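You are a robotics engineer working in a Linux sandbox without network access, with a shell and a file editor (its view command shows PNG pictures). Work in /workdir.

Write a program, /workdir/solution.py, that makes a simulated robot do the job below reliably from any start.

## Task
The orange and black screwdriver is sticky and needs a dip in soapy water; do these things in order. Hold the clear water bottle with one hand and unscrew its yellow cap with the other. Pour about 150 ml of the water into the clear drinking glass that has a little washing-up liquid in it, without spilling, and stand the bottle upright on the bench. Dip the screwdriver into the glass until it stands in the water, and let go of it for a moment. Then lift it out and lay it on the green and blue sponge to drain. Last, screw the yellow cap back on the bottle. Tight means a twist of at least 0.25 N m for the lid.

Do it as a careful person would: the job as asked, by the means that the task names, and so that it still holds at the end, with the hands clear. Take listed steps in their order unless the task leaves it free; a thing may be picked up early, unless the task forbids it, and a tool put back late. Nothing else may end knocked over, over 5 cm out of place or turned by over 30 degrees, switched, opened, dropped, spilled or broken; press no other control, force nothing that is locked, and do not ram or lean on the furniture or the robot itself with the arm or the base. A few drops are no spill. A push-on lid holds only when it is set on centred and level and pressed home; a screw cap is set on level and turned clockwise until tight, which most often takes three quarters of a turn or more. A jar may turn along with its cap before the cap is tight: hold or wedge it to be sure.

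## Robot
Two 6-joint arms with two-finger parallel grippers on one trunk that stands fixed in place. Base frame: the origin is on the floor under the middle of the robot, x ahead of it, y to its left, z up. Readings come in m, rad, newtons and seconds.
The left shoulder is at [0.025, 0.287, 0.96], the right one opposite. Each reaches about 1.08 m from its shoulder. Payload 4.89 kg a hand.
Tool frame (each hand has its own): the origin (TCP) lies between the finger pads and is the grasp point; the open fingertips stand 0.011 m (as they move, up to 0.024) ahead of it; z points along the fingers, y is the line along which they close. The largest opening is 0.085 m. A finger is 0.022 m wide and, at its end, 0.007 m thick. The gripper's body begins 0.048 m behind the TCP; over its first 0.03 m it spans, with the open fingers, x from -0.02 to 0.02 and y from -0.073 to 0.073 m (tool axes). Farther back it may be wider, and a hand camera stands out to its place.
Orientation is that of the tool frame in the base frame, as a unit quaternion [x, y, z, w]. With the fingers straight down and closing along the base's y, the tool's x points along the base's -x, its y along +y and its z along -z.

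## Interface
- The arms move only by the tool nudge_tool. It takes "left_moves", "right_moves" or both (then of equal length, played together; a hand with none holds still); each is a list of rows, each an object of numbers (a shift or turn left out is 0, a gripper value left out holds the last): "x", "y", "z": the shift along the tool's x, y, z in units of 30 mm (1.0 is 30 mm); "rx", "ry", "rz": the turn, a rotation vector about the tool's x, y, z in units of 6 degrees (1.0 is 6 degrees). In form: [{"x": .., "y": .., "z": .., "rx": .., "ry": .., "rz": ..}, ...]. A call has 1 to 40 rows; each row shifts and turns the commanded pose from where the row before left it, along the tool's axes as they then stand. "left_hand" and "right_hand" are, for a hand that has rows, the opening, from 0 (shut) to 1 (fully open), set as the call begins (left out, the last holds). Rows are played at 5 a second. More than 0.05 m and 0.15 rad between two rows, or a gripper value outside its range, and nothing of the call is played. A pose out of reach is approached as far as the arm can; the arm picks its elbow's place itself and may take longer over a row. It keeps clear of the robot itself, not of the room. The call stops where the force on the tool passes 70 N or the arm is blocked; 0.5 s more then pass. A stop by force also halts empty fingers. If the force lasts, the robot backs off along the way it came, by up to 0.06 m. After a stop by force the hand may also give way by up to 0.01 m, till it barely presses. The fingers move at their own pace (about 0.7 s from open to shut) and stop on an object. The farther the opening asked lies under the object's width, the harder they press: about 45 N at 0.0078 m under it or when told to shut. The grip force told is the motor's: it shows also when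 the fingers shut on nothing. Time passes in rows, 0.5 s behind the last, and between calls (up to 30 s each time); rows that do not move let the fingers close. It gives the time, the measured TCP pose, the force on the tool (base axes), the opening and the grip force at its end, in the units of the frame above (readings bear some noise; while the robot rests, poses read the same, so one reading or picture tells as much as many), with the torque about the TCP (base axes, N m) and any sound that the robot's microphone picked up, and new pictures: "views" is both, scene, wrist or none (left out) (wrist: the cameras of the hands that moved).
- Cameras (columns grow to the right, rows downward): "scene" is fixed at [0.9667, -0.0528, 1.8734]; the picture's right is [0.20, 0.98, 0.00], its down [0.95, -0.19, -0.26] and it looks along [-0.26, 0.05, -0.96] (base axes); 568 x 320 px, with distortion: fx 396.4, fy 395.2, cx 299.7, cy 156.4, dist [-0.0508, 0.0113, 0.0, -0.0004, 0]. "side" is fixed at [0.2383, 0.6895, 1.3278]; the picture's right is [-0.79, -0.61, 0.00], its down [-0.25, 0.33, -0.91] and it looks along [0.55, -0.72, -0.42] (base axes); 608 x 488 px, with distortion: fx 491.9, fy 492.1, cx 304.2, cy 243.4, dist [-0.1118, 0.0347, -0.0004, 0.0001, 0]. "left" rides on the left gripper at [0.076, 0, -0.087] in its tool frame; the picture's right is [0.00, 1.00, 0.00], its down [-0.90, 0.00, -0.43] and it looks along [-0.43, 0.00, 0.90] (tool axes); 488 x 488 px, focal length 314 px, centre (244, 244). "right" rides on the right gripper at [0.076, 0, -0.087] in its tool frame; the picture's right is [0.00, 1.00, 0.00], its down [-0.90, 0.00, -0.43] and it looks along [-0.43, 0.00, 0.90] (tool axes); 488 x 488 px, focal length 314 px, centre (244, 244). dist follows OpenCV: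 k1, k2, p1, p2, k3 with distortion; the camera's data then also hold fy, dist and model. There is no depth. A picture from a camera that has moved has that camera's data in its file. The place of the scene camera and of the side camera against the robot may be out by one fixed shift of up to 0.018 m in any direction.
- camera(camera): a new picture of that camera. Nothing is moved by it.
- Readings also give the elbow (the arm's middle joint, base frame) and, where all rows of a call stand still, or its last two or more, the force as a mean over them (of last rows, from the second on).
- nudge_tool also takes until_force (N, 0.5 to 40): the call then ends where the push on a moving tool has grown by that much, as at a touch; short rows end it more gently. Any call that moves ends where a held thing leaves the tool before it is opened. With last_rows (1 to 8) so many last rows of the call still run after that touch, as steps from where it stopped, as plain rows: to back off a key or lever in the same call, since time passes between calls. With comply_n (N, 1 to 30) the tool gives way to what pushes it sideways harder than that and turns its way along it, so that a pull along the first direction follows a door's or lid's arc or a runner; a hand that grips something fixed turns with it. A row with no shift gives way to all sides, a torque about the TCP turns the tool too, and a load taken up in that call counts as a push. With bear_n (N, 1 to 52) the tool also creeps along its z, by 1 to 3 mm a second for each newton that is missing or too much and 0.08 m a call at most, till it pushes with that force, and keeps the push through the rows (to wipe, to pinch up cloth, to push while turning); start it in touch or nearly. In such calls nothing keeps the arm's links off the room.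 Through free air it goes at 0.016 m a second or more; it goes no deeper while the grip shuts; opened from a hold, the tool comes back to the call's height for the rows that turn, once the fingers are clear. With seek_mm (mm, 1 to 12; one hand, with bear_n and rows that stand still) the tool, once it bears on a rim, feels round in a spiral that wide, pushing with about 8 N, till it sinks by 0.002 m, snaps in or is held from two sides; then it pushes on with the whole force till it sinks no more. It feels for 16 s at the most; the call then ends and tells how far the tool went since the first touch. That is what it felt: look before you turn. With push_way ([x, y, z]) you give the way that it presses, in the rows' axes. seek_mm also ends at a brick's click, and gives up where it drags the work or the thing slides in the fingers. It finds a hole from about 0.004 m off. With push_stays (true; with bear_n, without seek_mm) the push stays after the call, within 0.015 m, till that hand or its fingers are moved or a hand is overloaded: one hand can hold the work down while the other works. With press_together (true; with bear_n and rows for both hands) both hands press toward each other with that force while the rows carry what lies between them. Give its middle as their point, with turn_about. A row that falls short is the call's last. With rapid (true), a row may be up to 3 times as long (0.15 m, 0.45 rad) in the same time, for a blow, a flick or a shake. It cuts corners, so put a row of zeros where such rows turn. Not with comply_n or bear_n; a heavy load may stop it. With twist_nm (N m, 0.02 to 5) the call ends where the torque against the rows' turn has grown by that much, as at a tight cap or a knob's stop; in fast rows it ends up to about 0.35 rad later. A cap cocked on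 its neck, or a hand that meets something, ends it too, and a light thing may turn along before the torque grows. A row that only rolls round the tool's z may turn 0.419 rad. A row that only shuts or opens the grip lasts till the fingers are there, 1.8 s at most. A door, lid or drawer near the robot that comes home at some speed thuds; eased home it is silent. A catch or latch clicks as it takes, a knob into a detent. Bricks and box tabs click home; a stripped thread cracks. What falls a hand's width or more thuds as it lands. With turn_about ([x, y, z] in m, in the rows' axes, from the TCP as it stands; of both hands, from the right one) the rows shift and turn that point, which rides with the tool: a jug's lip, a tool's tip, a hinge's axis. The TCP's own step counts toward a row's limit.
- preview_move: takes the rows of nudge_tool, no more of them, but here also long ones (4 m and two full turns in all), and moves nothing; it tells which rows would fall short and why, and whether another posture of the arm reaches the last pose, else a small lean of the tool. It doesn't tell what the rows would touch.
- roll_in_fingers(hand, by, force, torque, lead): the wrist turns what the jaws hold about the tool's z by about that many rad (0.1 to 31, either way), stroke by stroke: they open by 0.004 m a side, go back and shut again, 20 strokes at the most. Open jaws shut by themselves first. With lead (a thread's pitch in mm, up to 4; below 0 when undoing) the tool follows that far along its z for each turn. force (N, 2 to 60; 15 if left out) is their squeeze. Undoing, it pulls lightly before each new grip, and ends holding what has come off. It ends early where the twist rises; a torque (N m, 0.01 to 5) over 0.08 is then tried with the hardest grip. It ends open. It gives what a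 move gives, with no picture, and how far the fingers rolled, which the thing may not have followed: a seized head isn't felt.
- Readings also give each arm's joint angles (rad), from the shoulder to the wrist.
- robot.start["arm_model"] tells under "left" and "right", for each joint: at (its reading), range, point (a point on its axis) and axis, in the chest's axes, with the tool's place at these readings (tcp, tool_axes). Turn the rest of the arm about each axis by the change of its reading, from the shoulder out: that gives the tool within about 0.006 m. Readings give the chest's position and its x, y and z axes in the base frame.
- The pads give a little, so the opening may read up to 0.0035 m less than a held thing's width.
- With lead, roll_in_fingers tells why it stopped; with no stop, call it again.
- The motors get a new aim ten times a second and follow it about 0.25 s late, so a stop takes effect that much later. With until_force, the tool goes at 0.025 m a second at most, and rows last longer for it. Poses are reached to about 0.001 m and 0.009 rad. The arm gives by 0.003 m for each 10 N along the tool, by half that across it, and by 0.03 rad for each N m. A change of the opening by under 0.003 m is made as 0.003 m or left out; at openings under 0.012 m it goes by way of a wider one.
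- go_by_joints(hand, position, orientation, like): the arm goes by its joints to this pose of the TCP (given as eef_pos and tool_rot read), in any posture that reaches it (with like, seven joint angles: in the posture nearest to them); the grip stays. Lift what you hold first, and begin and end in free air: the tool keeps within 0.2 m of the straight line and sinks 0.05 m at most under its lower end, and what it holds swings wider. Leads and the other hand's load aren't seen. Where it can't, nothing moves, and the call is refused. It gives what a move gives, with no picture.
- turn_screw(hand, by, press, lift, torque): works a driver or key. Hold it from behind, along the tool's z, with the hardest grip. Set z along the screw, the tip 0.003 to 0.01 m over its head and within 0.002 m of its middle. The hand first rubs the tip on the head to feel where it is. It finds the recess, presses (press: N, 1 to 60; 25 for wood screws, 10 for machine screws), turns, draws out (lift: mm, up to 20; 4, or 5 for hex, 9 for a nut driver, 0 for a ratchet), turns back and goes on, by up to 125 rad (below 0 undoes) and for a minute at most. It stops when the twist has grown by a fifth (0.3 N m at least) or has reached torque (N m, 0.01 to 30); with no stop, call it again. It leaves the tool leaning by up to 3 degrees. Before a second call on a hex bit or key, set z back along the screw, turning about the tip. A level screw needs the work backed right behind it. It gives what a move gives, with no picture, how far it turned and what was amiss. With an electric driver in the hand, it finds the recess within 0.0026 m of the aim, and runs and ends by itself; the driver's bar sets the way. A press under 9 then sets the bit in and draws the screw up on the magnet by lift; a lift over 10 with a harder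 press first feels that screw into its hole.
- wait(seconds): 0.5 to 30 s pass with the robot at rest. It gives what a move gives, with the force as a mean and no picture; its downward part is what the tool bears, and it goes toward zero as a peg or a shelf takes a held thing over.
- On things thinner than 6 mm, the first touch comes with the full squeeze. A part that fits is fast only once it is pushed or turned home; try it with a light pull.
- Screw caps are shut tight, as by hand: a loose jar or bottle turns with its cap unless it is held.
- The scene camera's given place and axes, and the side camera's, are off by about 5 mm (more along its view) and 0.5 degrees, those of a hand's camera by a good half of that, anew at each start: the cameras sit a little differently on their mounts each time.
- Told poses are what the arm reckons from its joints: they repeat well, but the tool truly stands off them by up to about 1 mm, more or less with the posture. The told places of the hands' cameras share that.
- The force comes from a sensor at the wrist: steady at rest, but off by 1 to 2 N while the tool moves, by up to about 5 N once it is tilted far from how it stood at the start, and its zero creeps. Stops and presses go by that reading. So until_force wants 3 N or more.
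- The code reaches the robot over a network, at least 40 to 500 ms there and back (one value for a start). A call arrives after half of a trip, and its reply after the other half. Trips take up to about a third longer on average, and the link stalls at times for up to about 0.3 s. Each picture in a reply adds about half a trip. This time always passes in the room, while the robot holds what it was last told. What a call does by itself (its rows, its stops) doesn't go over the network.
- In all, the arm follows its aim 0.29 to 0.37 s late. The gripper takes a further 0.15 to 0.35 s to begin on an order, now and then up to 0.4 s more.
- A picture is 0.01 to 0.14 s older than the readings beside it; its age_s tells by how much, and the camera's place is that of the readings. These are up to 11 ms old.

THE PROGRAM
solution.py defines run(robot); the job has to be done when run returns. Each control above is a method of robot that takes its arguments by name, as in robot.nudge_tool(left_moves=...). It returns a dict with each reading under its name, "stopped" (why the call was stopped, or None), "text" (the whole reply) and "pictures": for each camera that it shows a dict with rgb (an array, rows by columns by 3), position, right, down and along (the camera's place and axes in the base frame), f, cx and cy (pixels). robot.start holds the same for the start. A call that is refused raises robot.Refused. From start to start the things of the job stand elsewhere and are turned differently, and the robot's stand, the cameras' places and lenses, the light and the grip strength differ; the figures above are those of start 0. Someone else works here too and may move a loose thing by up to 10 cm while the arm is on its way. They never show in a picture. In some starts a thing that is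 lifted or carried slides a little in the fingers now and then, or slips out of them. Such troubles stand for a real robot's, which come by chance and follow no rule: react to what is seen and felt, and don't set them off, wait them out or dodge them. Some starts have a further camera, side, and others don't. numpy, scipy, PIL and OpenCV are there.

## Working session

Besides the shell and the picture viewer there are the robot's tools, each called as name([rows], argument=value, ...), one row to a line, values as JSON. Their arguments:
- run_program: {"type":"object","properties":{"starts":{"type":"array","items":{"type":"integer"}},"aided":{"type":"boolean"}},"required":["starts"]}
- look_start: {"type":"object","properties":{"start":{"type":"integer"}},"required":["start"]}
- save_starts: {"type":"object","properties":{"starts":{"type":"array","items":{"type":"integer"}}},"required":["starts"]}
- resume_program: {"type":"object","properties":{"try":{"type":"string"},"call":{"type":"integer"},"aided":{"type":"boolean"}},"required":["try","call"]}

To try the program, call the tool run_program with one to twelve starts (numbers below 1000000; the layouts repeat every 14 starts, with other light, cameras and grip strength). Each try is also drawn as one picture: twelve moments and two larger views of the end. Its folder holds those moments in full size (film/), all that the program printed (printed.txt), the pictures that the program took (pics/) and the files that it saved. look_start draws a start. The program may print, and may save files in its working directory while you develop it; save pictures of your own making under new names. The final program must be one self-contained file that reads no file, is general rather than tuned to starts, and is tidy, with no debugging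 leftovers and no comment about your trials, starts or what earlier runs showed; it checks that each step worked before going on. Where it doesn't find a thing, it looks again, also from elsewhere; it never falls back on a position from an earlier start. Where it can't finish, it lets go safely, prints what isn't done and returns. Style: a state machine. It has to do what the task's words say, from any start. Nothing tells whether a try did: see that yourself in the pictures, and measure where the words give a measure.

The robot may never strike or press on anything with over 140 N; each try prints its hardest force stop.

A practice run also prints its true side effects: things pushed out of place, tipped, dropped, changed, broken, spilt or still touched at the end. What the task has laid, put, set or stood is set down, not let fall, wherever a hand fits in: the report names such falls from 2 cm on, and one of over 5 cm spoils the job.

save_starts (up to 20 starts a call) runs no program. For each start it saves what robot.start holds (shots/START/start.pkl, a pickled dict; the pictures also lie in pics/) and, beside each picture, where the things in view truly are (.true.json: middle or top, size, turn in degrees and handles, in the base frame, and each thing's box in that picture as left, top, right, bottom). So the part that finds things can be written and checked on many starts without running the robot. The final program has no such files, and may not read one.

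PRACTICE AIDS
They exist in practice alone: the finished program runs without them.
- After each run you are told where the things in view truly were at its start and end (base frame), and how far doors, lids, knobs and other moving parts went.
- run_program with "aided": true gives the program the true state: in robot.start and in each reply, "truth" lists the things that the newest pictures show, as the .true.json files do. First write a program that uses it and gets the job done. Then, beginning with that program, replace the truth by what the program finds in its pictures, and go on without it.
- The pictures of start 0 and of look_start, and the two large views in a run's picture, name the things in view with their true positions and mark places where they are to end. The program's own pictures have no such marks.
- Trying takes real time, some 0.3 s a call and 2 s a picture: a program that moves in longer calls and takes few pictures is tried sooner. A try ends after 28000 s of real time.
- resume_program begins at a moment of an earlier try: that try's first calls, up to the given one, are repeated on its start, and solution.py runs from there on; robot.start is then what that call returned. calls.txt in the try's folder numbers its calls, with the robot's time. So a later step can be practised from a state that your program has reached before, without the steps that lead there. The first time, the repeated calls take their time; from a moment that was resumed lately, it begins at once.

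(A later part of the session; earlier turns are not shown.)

```bash
cd /workdir && cat src/4_job.py | sed -n 1,420p
```

```text
# ---------------------------------------------------------------- the job

class State(Enum):
    """Each state's value names the method of Job that carries it out."""
    SURVEY = "survey"
    SEARCH = "search"
    HOLD_BOTTLE = "hold_bottle"
    STEADY_BOTTLE = "steady_bottle"
    UNSCREW = "unscrew"
    PUT_CAP_DOWN = "put_cap_down"
    POUR = "pour"
    STAND_BOTTLE = "stand_bottle"
    TAKE_DRIVER = "take_driver"
    DIP = "dip"
    DRAIN = "drain"
    TAKE_CAP = "take_cap"
    SCREW_ON = "screw_on"
    CLEAR_HANDS = "clear_hands"
    DONE = "done"


MOST_SETBACKS, MOST_VISITS, POSTURE_COST = 5, 10, 0.3
Transfer = namedtuple("Transfer", "risk pick grip place")


class Job:
    """The state machine. A state records what it has achieved once it has checked it, and the next
    state follows from that record, so a setback leads back to whichever step is still to be done."""

    def __init__(self, robot):
        self.rig = Rig(robot)
        self.eyes, self.bench = Eyes(self.rig), Bench(self.rig)
        self.things = self.bench.things
        self.holder, self.capper = self.rig.arms
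        self.missing = {}  # name: the pose at which it was last known, or None
        self.driver_rest = "bench"
        self.surface = SOAP_LEVEL
        self.capped, self.jammed, self.turned = True, False, 0.0
        self.steady = False  # the held bottle stands where the other hand can work on its cap
        self.crowded = False  # the standing bottle may be in the way
        self.overviews = 0
        self.opened = self.poured = self.stood = self.dipped = self.tight = self.clear = False

    @property
    def drained(self):
        """Whether the dipped screwdriver lies with its balance well inside the sponge."""
        lies = self.driver_rest == "sponge" and "driver" in self.things and "driver" not in self.missing
        return self.dipped and lies and self.over_sponge(self.things["driver"], 0.008)

    def over_sponge(self, driver, margin=0.0):
        balance = apply(np.linalg.inv(self.things["sponge"]) @ driver, DRIVER_BALANCE * UP[None])[0]
        return all(np.abs(balance[:2]) < np.divide(SPONGE_SIZE[:2], 2) - margin)

    def next_state(self):
        if self.bench.room is None:
            return State.SURVEY
        if self.missing:
            return State.SEARCH
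        if not self.poured:
            if not self.holder.holds("bottle"):
                return State.HOLD_BOTTLE
            if self.capped:
                return State.UNSCREW if self.steady else State.STEADY_BOTTLE
            return State.PUT_CAP_DOWN if self.capper.holds("cap") else State.POUR
        if not self.drained:
            if self.holder.holds("bottle"):
                return State.STAND_BOTTLE
            if self.carrier() is None:
                return State.HOLD_BOTTLE if self.crowded else State.TAKE_DRIVER
            return State.DRAIN if self.dipped else State.DIP
        if not self.tight:
            if not self.holder.holds("bottle"):
                return State.HOLD_BOTTLE
            if not self.steady:
                return State.STEADY_BOTTLE
            if self.jammed:
                return State.UNSCREW
            return State.SCREW_ON if self.capped or self.capper.holds("cap") else State.TAKE_CAP
        return State.DONE if self.clear else State.CLEAR_HANDS

    def run(self):
        setbacks, visits = Counter(), Counter()
        state = self.next_state()
        while state is not State.DONE and setbacks[state] < MOST_SETBACKS and visits[state] < MOST_VISITS:
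            visits[state] += 1
            print(state.name)
            try:
                getattr(self, state.value)()
            except Setback as setback:
                setbacks[state] += 1
                print(f"  setback: {setback}")
                self.recover(setback)
            state = self.next_state()
        if state is not State.DONE:
            self.let_go()
        self.report()

    def report(self):
        steps = {"unscrewing the cap": self.opened, "pouring the water": self.poured,
                 "standing the bottle down": self.stood, "dipping the screwdriver": self.dipped,
                 "laying the screwdriver on the sponge": self.drained, "screwing the cap on": self.tight,
                 "clearing the hands": self.clear}
        left = [step for step, done in steps.items() if not done]
        print("Not done: " + "; ".join(left) + "." if left
              else f"Done, with about {glass_volume(self.surface):.0f} ml poured.")

    def recover(self, setback):
        """Note what has fallen and which poses have failed, and take the empty hands out of the way."""
        self.bench.failures += [arm.pose for arm in self.rig.arms]
        if isinstance(setback, Dropped):
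            self.missing[setback.name] = None
            if setback.name == "driver":
                self.driver_rest = "bench"
        for arm in self.rig.arms:
            if arm.load is None:
                with suppress(Setback):
                    self.park(arm)

    def let_go(self):
        """Set down whatever is held and take both hands away."""
        ways = {"bottle": self.stand_bottle, "cap": self.put_cap_down, "driver": self.put_driver_down}
        for arm in (self.capper, self.holder):
            with suppress(Setback):
                if arm.load is not None:
                    ways[arm.load.name]()
            with suppress(Setback):
                if arm.load is not None:
                    self.rig.follow(arm, raised(arm.pose, BENCH + 0.01 - arm.pose[2, 3]), step=0.005, touch=4)
                    self.rig.release(arm, FULL_OPENING)
                    self.rig.follow(arm, backed(arm.pose, 0.08))
            with suppress(Setback):
                self.park(arm)

    # ---- moving

    def carrier(self):
        return next((arm for arm in self.rig.arms if arm.holds("driver")), None)

    def go(self, arm, goal, flipped=None, near=()):
        if flipped is not None and flipped != arm.flipped:
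            self.park(arm)
            self.rig.change_posture(arm, flipped)
        self.rig.follow(arm, self.bench.route(arm, goal, near), step=0.035 if arm.load is None else 0.02)

    def park(self, arm):
        home = arm.home(arm.flipped)
        if length(place_of(home - arm.pose)) > 0.01:
            self.go(arm, home)

    def plan(self, arm, paths, opening, costs=0.0, postures=(False, True), **conditions):
        """The safest of the paths; a setback if none is free. A hand that holds something keeps its posture."""
        plan = safest(self.bench.plan(arm, flipped, paths, opening, arm.load,
                                      costs=costs + POSTURE_COST * (flipped != arm.flipped), **conditions)
                      for flipped in (postures if arm.load is None else [arm.flipped]))
        if plan is None:
            raise Setback(f"there is no room for the {arm.name} hand")
        return plan

    def reach_for(self, name, plan, opening):
        """Follow an approach stop by stop, keeping it on the thing as the hand's camera sees it."""
        arm, planned = plan.arm, self.things[name]
        self.rig.fingers(arm, opening)
        self.go(arm, plan.path[0], plan.flipped)
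        try:
            for stop in plan.path[1:]:
                correction = self.confirm(name, [self.eyes.view(arm.name)], planned)
                if self.rig.follow(arm, correction @ stop, step=0.012, touch=10):
                    raise Setback(f"the {arm.name} hand met something on its way to the {name}")
        except Setback:
            self.rig.follow(arm, plan.path[0], step=0.02)
            raise

    def grasp(self, arm, name, width, opening):
        """Shut the fingers on the thing; if its width is not felt, let go and back off."""
        self.rig.fingers(arm, 0.0)
        if not 0.75 * width < arm.opening < 1.15 * width:
            self.rig.release(arm, opening)
            self.rig.follow(arm, backed(arm.pose, 0.08), step=0.02)
            raise Setback(f"the fingers missed the {name}")
        placed = np.linalg.inv(arm.pose) @ self.things.pop(name)
        centred = [1.0, 0.0, 1.0]
        arm.load = Load(name, axis_pose(place_of(placed) * centred, placed[:3, 2] * centred), arm.opening)

    def set_down(self, arm, goal, way=-UP, force=4.0):
        """Bring the held thing to its goal by touch, coming along the given way."""
        if not (self.rig.follow(arm, moved(goal, -0.02 * way), step=0.005, touch=force + 1)
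                or self.rig.follow(arm, moved(goal, 0.025 * way), step=0.002, touch=force)):
            self.rig.follow(arm, moved(goal, -0.04 * way), step=0.01)
            raise Setback(f"the {arm.load.name} did not touch down")

    def put(self, arm, opening):
        """Open the fingers and leave the thing where it is."""
        self.things[arm.load.name] = arm.held_pose()
        self.rig.release(arm, opening)

    # ---- looking

    def neck_marks(self):
        return capped_marks if self.capped else ring_marks

    def appearance(self, name):
        """How the thing is recognised as it now is: first guesses, marks, and the ways it can move."""
        if name == "bottle":
            return round_guesses("yellow", CAP_SEAT, 0.016), bottle_marks(self.neck_marks()), SLIDING
        if name == "cap":
            return round_guesses("yellow", CAP_HEIGHT / 2, 0.016), cap_marks, SLIDING
        if name == "glass":
            return round_guesses(liquid_layer(self.surface), self.surface, 0.03), glass_marks(self.surface), SLIDING
        if name == "sponge":
            return sponge_guesses, sponge_marks, SLIDING_AND_TURNING
        if self.driver_rest == "glass":
            return lambda view, near: list(driver_in_glass(self.things["glass"], RESTING_LEAN)), driver_marks, LEANING
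        height = HANDLE_RADIUS - 0.001 + (SPONGE_SIZE[2] if self.driver_rest == "sponge" else 0.0)
        return lying_driver_guesses(height), driver_marks, SLIDING_AND_TURNING

    def past_others(self, name, views):
        """The views without those parts in which the screwdriver or a held thing may hide the named thing."""
        others = {arm.load.name: arm.held_pose() for arm in self.rig.arms if arm.load is not None}
        others.setdefault("driver", self.things.get("driver"))
        balls = [carried(placed, balls_along(PROFILES[other], 0.008))
                 for other, placed in others.items() if other != name and placed is not None]
        return [view.screened(np.vstack([NO_BALLS, *balls])) for view in views]

    def spot(self, name, views):
        """Update where the thing is from the views; if they do not show it, it is missing."""
        found = locate(self.past_others(name, views), *self.appearance(name), self.things[name])
        if found is None:
            self.missing[name] = self.things[name]
            raise Setback(f"the {name} is not to be seen where it was")
        self.things[name] = found
        return found

    def confirm(self, name, views, planned, noise=0.0):
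        """See that the thing is about where a plan had it; gives the motion that takes it from there."""
        seen = self.spot(name, views)
        distance = length(apply(seen - planned, np.outer([0.0, 0.1], UP))).max()
        if distance > 0.025:
            raise Setback(f"the {name} is not where the plan had it")
        if distance < noise:
            seen = self.things[name] = planned
        return pose(place_of(seen), seen[:3, 2], planned[:3, 0]) @ np.linalg.inv(planned)

    def unmoved(self, name, views):
        """Whether the views show the thing where it is thought to be."""
        found = locate(self.past_others(name, views), *self.appearance(name), self.things[name])
        return found is not None and length(place_of(found - self.things[name])) < 0.012

    def glance(self):
        """Check from above whether anything has been moved."""
        scene = self.eyes.view("scene")
        for name, placed in self.things.items():
            guesses, marks, moves = self.appearance(name)
            view, = self.past_others(name, [scene])
            there = fit([view], marks, placed, moves)
            if there.quality < SURE and math.isfinite(there.distance) and moves is not LEANING:
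                other = max((fit([view], marks, guess, moves) for guess in guesses(view, place_of(placed))),
                            key=lambda sighting: sighting.quality, default=there)
                if other.quality > max(SURE + 0.1, there.quality + 0.3):
                    print(f"  the {name} has been moved")
                    self.things[name] = other.pose

    def look_at(self, arm, target, distance, pitches, across, needed):
        """Take a view of the target, from square to across if there is room, clear of the needed spheres."""
        others = np.vstack([needed, self.rig.other(arm).balls_now()])
        tools, alongs = viewpoints(target, distance, np.array(pitches) * DEG)
        sight_lines = np.insert(target + np.array([-0.7, -0.4])[:, None] * distance * alongs[:, None], 3, 0.015, axis=-1)
        behind = np.insert(on_bench(target + 0.11 * unit(level(alongs)), 0.04), 3, 0.01, axis=-1)[:, None]
        blocking = np.minimum(self.bench.gaps(sight_lines), gaps_between(sight_lines, others))
        costs = 2 * ramp(-blocking.min(axis=1), -0.03, 0.0) + 0.5 * ramp(-self.bench.gaps(behind)[:, 0], -0.03, 0.02)
        self.rig.fingers(arm, FULL_OPENING)
        plan = self.plan(arm, tools[:, None], FULL_OPENING, costs + 1.5 * (alongs @ across) ** 2, others=others)
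        self.go(arm, plan.path[0], plan.flipped)
        return self.eyes.view(arm.name)

    def inspect(self, arm, views=()):
        """Update how the held cap or screwdriver sits in the fingers, where it may have slid or swung."""
        views = [*views, self.eyes.view(arm.name)]
        name, placed, (ahead, across, along) = arm.load.name, arm.held_pose(), arm.pose[:3, :3].T
        marks, moves, angles = self.appearance(name)[1], shifts(ahead, along), [0.0]
        if name == "driver":
            swing = 10 * np.concatenate([np.cross(across, place_of(placed - arm.pose)), across])
            moves, angles = np.vstack([shifts(ahead, 0.5 * along), swing]), [0.0, -0.25, 0.25, -0.5, 0.5]
        sighting = fit(views, marks, placed, moves)
        if sighting.quality < SURE:
            for slide, angle in itertools.product(np.arange(-2, 3) * 0.013, angles):
                slip = pose(np.zeros(3), np.array([math.sin(angle), 0.0, math.cos(angle)]), AHEAD)
                other = fit(views, marks, backed(arm.pose @ slip @ arm.load.pose, slide), moves)
                sighting = max(sighting, other, key=lambda each: each.quality)
        seen = sighting.quality > SURE - 0.1
        if seen and (name == "driver" or length(place_of(sighting.pose - placed)) > 0.003):
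            arm.note_grip(sighting.pose)
        return seen

    def inspect_bottle(self):
        """Update how the bottle sits in the fingers: its axis runs from between them through its neck."""
        arm = self.holder
        ring = held_ring(self.eyes.view(arm.name), np.ptp(RING[:, 0]) + self.capped * CAP_HEIGHT)
        if ring is not None:
            neck = apply(np.linalg.inv(arm.pose), ring[None])[0] * [1.0, 0.0, 1.0]
            if length(neck - apply(arm.load.pose, RING[:1, :1] * UP)[0]) > 0.005:
                arm.load = arm.load._replace(pose=axis_pose(neck - RING[0, 0] * unit(neck), unit(neck)))

    def overview(self):
        """Views of the whole bench from above, by each hand that is free, each time from other places."""
        height, shift = ((0.43, 0.0), (0.38, 0.06), (0.47, -0.05))[self.overviews % 3]
        self.overviews += 1
        views = []
        free = [arm for arm in self.rig.arms if arm.load is None]
        for arm in free:
            self.rig.fingers(arm, FULL_OPENING)
            for y in (0.37, 0.1) if len(free) == 2 else (0.37, 0.1, -0.12):
                with suppress(Setback):
                    place = on_bench([0.68 - max(0.0, -y), (y + shift) * arm.side], height)
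                    self.go(arm, pose(place, -UP, -AHEAD), False)
                    views.append(self.eyes.view(arm.name))
            self.park(arm)
        return views

    # ---- finding the things

    def survey(self):
        views = self.overview()
        for arm in self.rig.arms:
            self.eyes.calibrate(arm.name, views)
        scene = self.eyes.view("scene")
        self.missing, sights, errors = {}, [], []
        for name in ("bottle", "glass", "sponge", "driver"):
            guesses, marks, moves = self.appearance(name)
            found = locate(views + [scene], guesses, marks, moves)
            if found is None:
                self.missing[name] = None
                continue
            self.things[name] = found
            seen = locate([scene], guesses, marks, moves, found)
            if seen is not None and length(place_of(found - seen)) < 0.03:
                ray = place_of(found) - scene.place
                sights += [[1, 0, -ray[0] / ray[2]], [0, 1, -ray[1] / ray[2]]]
                errors += list(place_of(found - seen)[:2])
        if self.missing:
            raise Setback("not found: " + ", ".join(self.missing))
        sights = np.reshape(sights, (-1, 3))
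        self.eyes.correct("scene", [], np.linalg.solve(sights.T @ sights + 0.02 * np.eye(3), sights.T @ errors))
        self.bench.chart(views)
        if self.things["bottle"][1, 3] < min(self.things["glass"][1, 3], -0.15):
            self.capper, self.holder = self.rig.arms

    def search(self):
        """Look for what has fallen or was not where it should be: near its last place, then anywhere."""
        views = self.overview() + [self.eyes.view("scene")]
        for name, last in list(self.missing.items()):
            found = self.find_driver(views, last) if name == "driver" else locate(views, *self.appearance(name), last)
            if found is not None:
                self.things[name] = found
                del self.missing[name]
        if self.missing:
            self.missing = dict.fromkeys(self.missing)
            raise Setback("not found: " + ", ".join(self.missing))

    def find_driver(self, views, last):
        """The screwdriver may lie on the bench or on the sponge, or stand in the glass."""
        before = self.driver_rest
        for self.driver_rest in dict.fromkeys([before, "bench", "sponge", "glass"]):
            found = locate(views, *self.appearance("driver"), last if self.driver_rest == before else None)
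            if found is not None and (self.driver_rest == "glass"
                                      or self.over_sponge(found) == (self.driver_rest == "sponge")):
                return found
        self.driver_rest = before
        return None

    # ---- the bottle and its cap

    def hold_bottle(self):
        """Take the bottle from the side, leaving the room over it to the other hand."""
        arm = self.holder
        self.park(self.capper)
        self.glance()
        place = place_of(self.things["bottle"])
        overhead = np.array([[*place + height * UP, 0.11] for height in (0.37, 0.48)])
        paths = side_approach(holding(upright(place, around(36)), BOTTLE_GRIP))
        crowding = shunning(arm.balls(arm.solve(paths[:, -1], True), FULL_OPENING, None), self.cap_room())
        plan = self.plan(arm, paths, FULL_OPENING, crowding, postures=[True], near=["bottle"],
                         others=np.vstack([overhead, self.capper.balls_now()]))
        self.reach_for("bottle", plan, FULL_OPENING)
        self.grasp_bottle()

    def cap_room(self):
        """Spheres that the capping hand will sweep when it takes the cap from the bench."""
        plan = None
        if "cap" in self.things:
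            paths = cap_pick(place_of(self.things["cap"]))
            plan = self.bench.plan(self.capper, False, paths, 0.06, None, ["cap", "bench"], NO_BALLS)
        return NO_BALLS if plan is None else plan.balls

    def grasp_bottle(self):
        arm, self.steady = self.holder, False
        self.grasp(arm, "bottle", 0.061, FULL_OPENING)
        arm.note_grip(upright(place_of(arm.held_pose())))

    def steady_bottle(self):
        """Have the held bottle stand where the other hand can work on its cap."""
        arm = self.holder
        self.park(self.capper)
        plan = self.plan_bottle_stand()
        if not np.allclose(plan.path[1], arm.pose, atol=0.02):
            self.carry_bottle(plan)
            self.put(arm, 0.075)
            self.grasp_bottle()
        self.steady = True

    def plan_bottle_stand(self):
        """A place for the held bottle that both hands reach and that leaves room for the later steps."""
        arm, here, cap_room = self.holder, self.holder.held_pose(), self.cap_room()
        needed = np.vstack([cap_room, self.driver_room()])
        spots = np.vstack([on_bench(place_of(here)), self.bench.spots()])
        body = carried(upright(spots), balls_along(BOTTLE))
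        costs = (0.5 * np.exp(-self.bench.gaps(body, ["bench"])[:, 3:].min(axis=1) / 0.02)
                 + 3 * np.exp(-gaps_between(body, needed).min(axis=1) / 0.02) + length(spots - spots[0]))
        best = None
        for index in np.argsort(costs):
            if best is not None and costs[index] > best.risk:
```

```bash
cd /workdir && cat src/4_job.py | sed -n 420,775p
```

```text
            if best is not None and costs[index] > best.risk:
                break
            above = self.bench.plan(self.capper, False, cap_approach(spots[index] + CAP_SEAT * UP), 0.06, others=NO_BALLS)
            if above is not None:
                tools = holding(upright(spots[index], bearing(here[:3, 0]) + around(24)), arm.load.pose)
                paths = np.concatenate([course(raised(tools, 0.025), tools), side_approach(tools)[:, 1::-1]], axis=1)
                steadying = arm.balls(arm.solve(tools, arm.flipped), arm.opening, None)
                crowding = 4 * shunning(steadying, above.balls) + shunning(steadying, cap_room)
                carrying = 0.5 * (np.arange(24) + index > 0)
                best = safest([best, self.bench.plan(arm, arm.flipped, paths, FULL_OPENING, arm.load, ["bench"], NO_BALLS,
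                                                     costs[index] + above.risk + crowding + carrying)])
        if best is None:
            raise Setback("there is no place to stand the bottle")
        return best

    def carry_bottle(self, plan):
        arm = self.holder
        standing = plan.path[1] @ arm.load.pose
        self.rig.follow(arm, raised(arm.pose, max(0.0, plan.path[0][2, 3] - arm.pose[2, 3])), step=0.01)
        self.go(arm, plan.path[0], near=["bench"])
        self.inspect_bottle()
        self.set_down(arm, holding(standing, arm.load.pose), force=5.0)
        arm.note_grip(upright(place_of(arm.held_pose())))

    def above_neck(self):
        """Bring the capping hand over the held bottle; gives the pose in which it grips a seated cap.

        The neck is sighted from opposite sides, which cancels the camera's error.
        """
        arm, holder, planned = self.capper, self.holder, self.holder.held_pose()
        if arm.load is None:
            self.rig.fingers(arm, 0.06)
        with self.bench.supposing("bottle", planned):
            plan = self.plan(arm, cap_approach(place_of(planned) + CAP_SEAT * UP), 0.06, near=["bottle"],
                             others=holder.balls(holder.joints, holder.opening, None))
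        self.go(arm, plan.path[0], plan.flipped)
        first = self.sight_neck()
        self.rig.follow(arm, moved(plan.path[:3], place_of(first - planned)), turn=0.14)
        second = self.sight_neck()
        if length(place_of(second - first)) > 0.008:
            raise Setback("the two sightings of the neck do not agree")
        holder.note_grip(upright(place_of(first + second) / 2))
        return moved(plan.path[-1], place_of(holder.held_pose() - planned))

    def sight_neck(self):
        views = self.past_others("bottle", [self.eyes.view(self.capper.name)])
        found = locate(views, self.appearance("bottle")[0], self.neck_marks(), SLIDING, self.holder.held_pose())
        if found is None or length(place_of(found - self.holder.held_pose())) > 0.03:
            raise Setback("the neck of the bottle is not to be seen")
        return found

    def unscrew(self):
        arm = self.capper
        self.rig.follow(arm, self.above_neck(), step=0.015)
        reply = self.rig.call("roll_in_fingers", hand=arm.name, by=-14, force=40, torque=1.5, lead=-3)
        if "come off" not in (reply["stopped"] or "") or not 0.024 < arm.opening < 0.038:
            self.rig.release(arm, 0.06)
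            self.rig.follow(arm, raised(arm.pose, 0.06))
            raise Setback("the cap has not come off")
        self.capped, self.jammed, self.turned, self.opened = False, False, 0.0, True
        arm.load = Load("cap", CAP_GRIP, arm.opening)
        self.rig.follow(arm, raised(arm.pose, 0.06), step=0.01)

    def put_cap_down(self):
        arm = self.capper
        self.glance()
        spots = self.bench.spots()
        crowding = sum(np.exp(-gaps_to_posts(np.insert(spots, 3, 0.0, axis=1), posts_of(name, placed)) / 0.05)
                       for name, placed in self.things.items())
        resting = upright(spots[:, None], around(8)).reshape(-1, 4, 4)
        tools = holding(resting, arm.load.pose)
        costs = np.repeat(3 * crowding + np.exp(-(spots[:, 0] - self.bench.edge) / 0.05), 8)
        plan = self.plan(arm, course(raised(tools, 0.07), tools), 0.06, costs, near=["bench"])
        self.go(arm, plan.path[0])
        self.rig.follow(arm, raised(plan.path[1], 0.03), step=0.02)
        self.set_down(arm, plan.path[1])
        self.put(arm, 0.06)
        self.things["cap"] = upright(place_of(self.things["cap"]))
        self.rig.follow(arm, plan.path[0], step=0.02)
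        self.spot("cap", [self.eyes.view(arm.name)])

    def take_cap(self):
        arm = self.capper
        self.glance()
        try:
            plan = self.plan(arm, cap_pick(place_of(self.things["cap"])), 0.06, near=["cap", "bench"])
        except Setback:
            self.steady = False
            raise
        self.reach_for("cap", plan, 0.06)
        self.grasp(arm, "cap", 0.0316, 0.06)
        self.rig.follow(arm, raised(arm.pose, 0.07), step=0.015)

    def seat_cap(self, seated):
        """Set the held cap on the start of the thread and let it settle there."""
        arm = self.capper
        self.inspect(arm)
        slide = place_of(arm.held_pose() - arm.pose @ CAP_GRIP)
        if length(slide) > 0.008 or slide[2] > 0.004:
            self.put_cap_down()
            raise Setback("the cap has slid in the fingers")

        def on_thread():
            return abs(arm.held_pose()[2, 3] - BENCH - CAP_SEAT - THREAD_RISE) < 0.003

        self.set_down(arm, moved(seated, 2 * THREAD_RISE * UP - slide))
        if not on_thread():
            self.rig.call("nudge_tool", **{arm.name + "_moves": [{"x": 0}] * 3}, bear_n=8, seek_mm=4)
        if not on_thread():
            self.rig.follow(arm, raised(arm.pose, 0.06), step=0.01)
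            self.put_cap_down()
            raise Setback("the cap has not sunk onto the thread")
        centred = moved(seated, level(place_of(arm.held_pose() - seated)) + THREAD_RISE * UP)
        self.rig.release(arm, 0.05)
        self.capped = True
        self.rig.follow(arm, centred)

    def screw_on(self):
        arm, seated = self.capper, self.above_neck()
        if arm.holds("cap"):
            self.seat_cap(seated)
        else:
            self.rig.follow(arm, seated, step=0.015)
        reply = self.rig.call("roll_in_fingers", hand=arm.name, by=14, force=40, torque=TIGHTENING_TORQUE, lead=3)
        self.turned += reply["fingers rolled"]
        self.rig.release(arm, 0.06)
        self.rig.follow(arm, raised(arm.pose, 0.06), step=0.015)
        if "shut on nothing" in (reply["stopped"] or ""):
            self.capped, self.turned = False, 0.0
            raise Dropped("cap")
        if "rose to the torque" not in (reply["stopped"] or ""):
            raise Setback("the cap is not tight yet")
        self.jammed = self.turned < LEAST_TURN
        if self.jammed:
            raise Setback("the cap has jammed before it was home")
        self.tight = True

    # ---- pouring

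    def pour(self):
        arm, watcher = self.holder, self.capper
        self.glance()
        ways = list(itertools.product(heading(around(24)), (1, -1)))
        tilts = np.linspace(0, LAST_TILT, 9)
        paths = holding(np.array([bottle_pouring(self.things["glass"], *way, tilts) for way in ways]), arm.load.pose)
        crossing = ramp(-arm.side * place_of(backed(paths[:, 4], 0.1) - self.things["glass"])[:, 1], -0.16, 0.1)
        way, side = ways[self.plan(arm, paths, arm.opening, 2 * crossing, near=["bench"], others=NO_BALLS).index]

        def tools_at(*angles):
            return holding(bottle_pouring(self.things["glass"], way, side, angles), arm.load.pose)

        planned, sweep = self.things["glass"], arm.balls(arm.solve(tools_at(*tilts), arm.flipped), arm.opening, arm.load)
        self.park(watcher)
        self.rig.follow(arm, raised(arm.pose, max(0.0, BENCH + 0.025 - arm.held_pose()[2, 3])), step=0.01)
        self.go(arm, tools_at(0.0)[0], near=["bench"])
        view = self.look_at(watcher, place_of(planned) + 0.08 * UP, 0.23, (20, 30, 40), way, sweep.reshape(-1, 4))
        self.confirm("glass", [view], planned)
        self.inspect_bottle()

        def tip(tilt, turn):
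            now = math.acos(min(1.0, arm.held_pose()[2, 2]))
            self.rig.follow(arm, tools_at(*np.linspace(now, tilt, 24)), step=0.015, turn=turn)

        try:
            self.fill(tip, view)
        finally:
            if arm.load is not None:
                tip(0.0, 0.1)

    def fill(self, tip, before):
        """Pour in portions; after each, tip back till the stream stops and read the level in the glass."""
        tilts = np.arange(FIRST_TILT, LAST_TILT, DEG)
        kept, level_before = bottle_capacity(tilts), self.surface
        tilt, volume = FIRST_TILT, glass_volume(self.surface)
        while volume < WANTED - 5:
            if tilt >= tilts[-1]:
                raise Setback("the bottle gives no more water")
            tip(tilt, 0.05)
            self.rig.wait(2.0)
            tip(tilt - 8 * DEG, 0.05)
            self.rig.wait(1.5)
            self.inspect_bottle()
            view, known = self.eyes.view(self.capper.name), self.surface
            self.surface = max(known, water_level(before, view, self.things["glass"], level_before))
            if not self.unmoved("glass", [view]):
                self.surface = known
                raise Setback("the glass is no longer under the bottle")
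            rise, volume = glass_volume(self.surface) - volume, glass_volume(self.surface)
            portion = np.clip(WANTED + 3 - volume - rise, -10.0, 38.0)  # about another rise is still to come
            tilt = np.interp(portion - np.interp(tilt, tilts, kept), -kept, tilts)
        self.poured = True

    def stand_bottle(self):
        arm = self.holder
        self.park(self.capper)
        self.glance()
        self.carry_bottle(self.plan_bottle_stand())
        self.leave_bottle()
        self.stood, self.crowded = self.poured, False

    def leave_bottle(self):
        """Let go of the standing bottle, back off, and see that it stands."""
        arm = self.holder
        self.put(arm, FULL_OPENING)
        self.rig.follow(arm, side_approach(arm.pose)[1::-1], step=0.02)
        self.spot("bottle", [self.eyes.view(arm.name)])
        self.park(arm)

    # ---- the screwdriver

    def driver_goals(self, goal):
        """Paths of the screwdriver to a goal, what it may touch there, and the opening that frees it."""
        if goal == "glass":
            return driver_into(self.things["glass"]), ["glass", "bench"], FULL_OPENING
        if goal == "sponge":
            sponge = self.things["sponge"]
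            yaws = bearing(sponge[:3, 0]) + np.array([0, 180, -15, 15, 165, 195]) * DEG
            return driver_onto(place_of(sponge)[None] + SPONGE_SIZE[2] * UP, yaws), ["sponge"], 0.055
        return driver_onto(self.bench.spots(0.08), around(8)), ["bench"], 0.055

    def plan_place(self, arm, flipped, grip, goal, others=None, costs=0.0):
        paths, near, opening = self.driver_goals(goal)
        tools = holding(paths, grip)
        tools = np.concatenate([tools, backed(tools[:, -1:], 0.08)], axis=1)
        return self.bench.plan(arm, flipped, tools, opening, Load("driver", grip, 0.0), near, others, costs)

    def plan_transfer(self, rest, goal):
        """The hand, posture and grip that take the screwdriver most safely from its rest to the goal."""
        placed, standing = self.things["driver"], rest == "glass"
        poses = spun(placed, around(16)) if standing else pose(place_of(placed), placed[:3, 2], -UP)[None]
        lift = -0.135 * placed[:3, 2] if standing else 0.09 * UP
        transfers = []
        for arm, flipped, (cost, grip) in itertools.product(self.rig.arms, (False, True), driver_grips()):
            tools = holding(poses, grip)
            paths = course(backed(tools, 0.11), backed(tools, 0.05), tools, moved(tools, lift / 2), moved(tools, lift))
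            pick = self.bench.plan(arm, flipped, paths, FULL_OPENING if standing else 0.055, None, ["driver", "bench"],
                                   NO_BALLS, cost + POSTURE_COST * (flipped != arm.flipped))
            if pick is not None:
                with self.bench.supposing("driver", None):
                    place = self.plan_place(arm, flipped, grip, goal, NO_BALLS)
                if place is not None:
                    transfers.append(Transfer(pick.risk + place.risk, pick, grip, place))
        return safest(transfers)

    def plan_lifts(self):
        """For each way in which the screwdriver may lean in the glass, how to get it to the sponge."""
        lifts = []
        for leaning in driver_in_glass(self.things["glass"], RESTING_LEAN):
            with self.bench.supposing("driver", leaning):
                lifts.append(self.plan_transfer("glass", "sponge"))
        return lifts

    def driver_room(self):
        """Spheres that the screwdriver's remaining moves are likely to sweep."""
        transfers = []
        if self.poured and not self.drained and "driver" in self.things:
            transfers.append(self.plan_transfer(self.driver_rest, "sponge" if self.dipped else "glass"))
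            if not self.dipped:
                transfers.append(safest(self.plan_lifts()))
        return np.vstack([NO_BALLS] + [plan.balls for each in transfers if each for plan in (each.pick, each.place)])

    def take_driver(self):
        for arm in self.rig.arms:
            self.park(arm)
        self.glance()
        standing = self.driver_rest == "glass"
        transfer = (self.plan_transfer(self.driver_rest, "sponge" if self.dipped else "glass")
                    or self.plan_transfer(self.driver_rest, "bench"))
        if transfer is None:
            self.crowded = True
            raise Setback("there is no room to take the screwdriver")
        pick, opening = transfer.pick, FULL_OPENING if standing else 0.055
        self.reach_for("driver", pick._replace(path=pick.path[:3]), opening)
        self.grasp(pick.arm, "driver", 0.031, opening)
        lift = -0.135 * pick.arm.held_pose()[:3, 2] if standing else 0.09 * UP
        self.rig.follow(pick.arm, moved(pick.arm.pose, lift), step=0.012)
        if standing:
            self.rig.wait(2.0)

    def hover(self, goal, costs=0.0):
        """Carry the screwdriver to the start of its way to the goal; None if this grip allows no way."""
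        arm = self.carrier()
        plan = self.plan_place(arm, arm.flipped, arm.load.pose, goal, costs=costs)
        if plan is not None:
            self.go(arm, plan.path[0])
        return plan

    def dip(self):
        arm = self.carrier()
        watcher, planned = self.rig.other(arm), self.things["glass"]
        plan = self.hover("glass", np.repeat([lift.risk if lift else 10.0 for lift in self.plan_lifts()], SPINS))
        if plan is None:
            return self.put_driver_down()
        standing = plan.path[2] @ arm.load.pose
        view = self.look_at(watcher, place_of(planned) + 0.16 * UP, 0.36, (15, 28, 40), arm.pose[:3, 2], plan.balls)
        standing = self.confirm("glass", [view], planned, noise=0.008) @ standing
        if not self.inspect(arm, [view]):
            return self.put_driver_down()
        standing = pose(place_of(standing), standing[:3, 2], arm.held_pose()[:3, 0])
        goal = holding(standing, arm.load.pose)
        self.rig.follow(arm, holding(backed(standing, 0.135), arm.load.pose), step=0.015)
        self.set_down(arm, goal, standing[:3, 2])
        if length(place_of(arm.pose - goal)) > 0.02 or not self.unmoved("glass", [self.eyes.view(watcher.name)]):
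            self.rig.follow(arm, holding(backed(standing, 0.135), arm.load.pose), step=0.015)
            raise Setback("the screwdriver did not reach the floor of the glass")
        self.put(arm, FULL_OPENING)
        self.driver_rest = "glass"
        self.rig.follow(arm, backed(arm.pose, 0.08), step=0.012)
        self.rig.wait(2.0)
        self.spot("driver", [self.eyes.view(each.name) for each in self.rig.arms])
        self.dipped = True

    def drain(self):
        arm, planned = self.carrier(), self.things["sponge"]
        plan = self.hover("sponge")
        if plan is None:
            return self.put_driver_down()
        resting = plan.path[2] @ arm.load.pose
        self.inspect(arm)
        resting = self.confirm("sponge", [self.eyes.view(arm.name)], planned) @ resting
        self.lay_driver(resting, "sponge")
        if not self.drained:
            raise Setback("the screwdriver does not lie well on the sponge")
        self.park(arm)

    def put_driver_down(self):
        """Lay the screwdriver on the bench, from where it can be taken anew."""
        plan = self.hover("bench")
        if plan is None:
            raise Setback("there is no place to lay the screwdriver")
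        self.lay_driver(plan.path[2] @ plan.arm.load.pose, "bench")

    def lay_driver(self, resting, rest):
        arm = self.carrier()
        goal = holding(pose(place_of(resting), resting[:3, 2], arm.held_pose()[:3, 0]), arm.load.pose)
        self.rig.follow(arm, raised(goal, 0.035), step=0.015)
        self.set_down(arm, goal, force=3.0)
        self.put(arm, 0.055)
        self.things["driver"], self.driver_rest = resting, rest
        self.rig.follow(arm, backed(arm.pose, 0.08), step=0.012)
        self.spot("driver", [self.eyes.view(arm.name)])

    # ---- the end

    def clear_hands(self):
        self.park(self.capper)
        if self.holder.holds("bottle"):
            self.leave_bottle()
        self.clear = True
        self.glance()
        if not self.unmoved("driver", [self.eyes.view("scene")]):
            self.missing["driver"] = self.things["driver"]


def run(robot):
    Job(robot).run()
```

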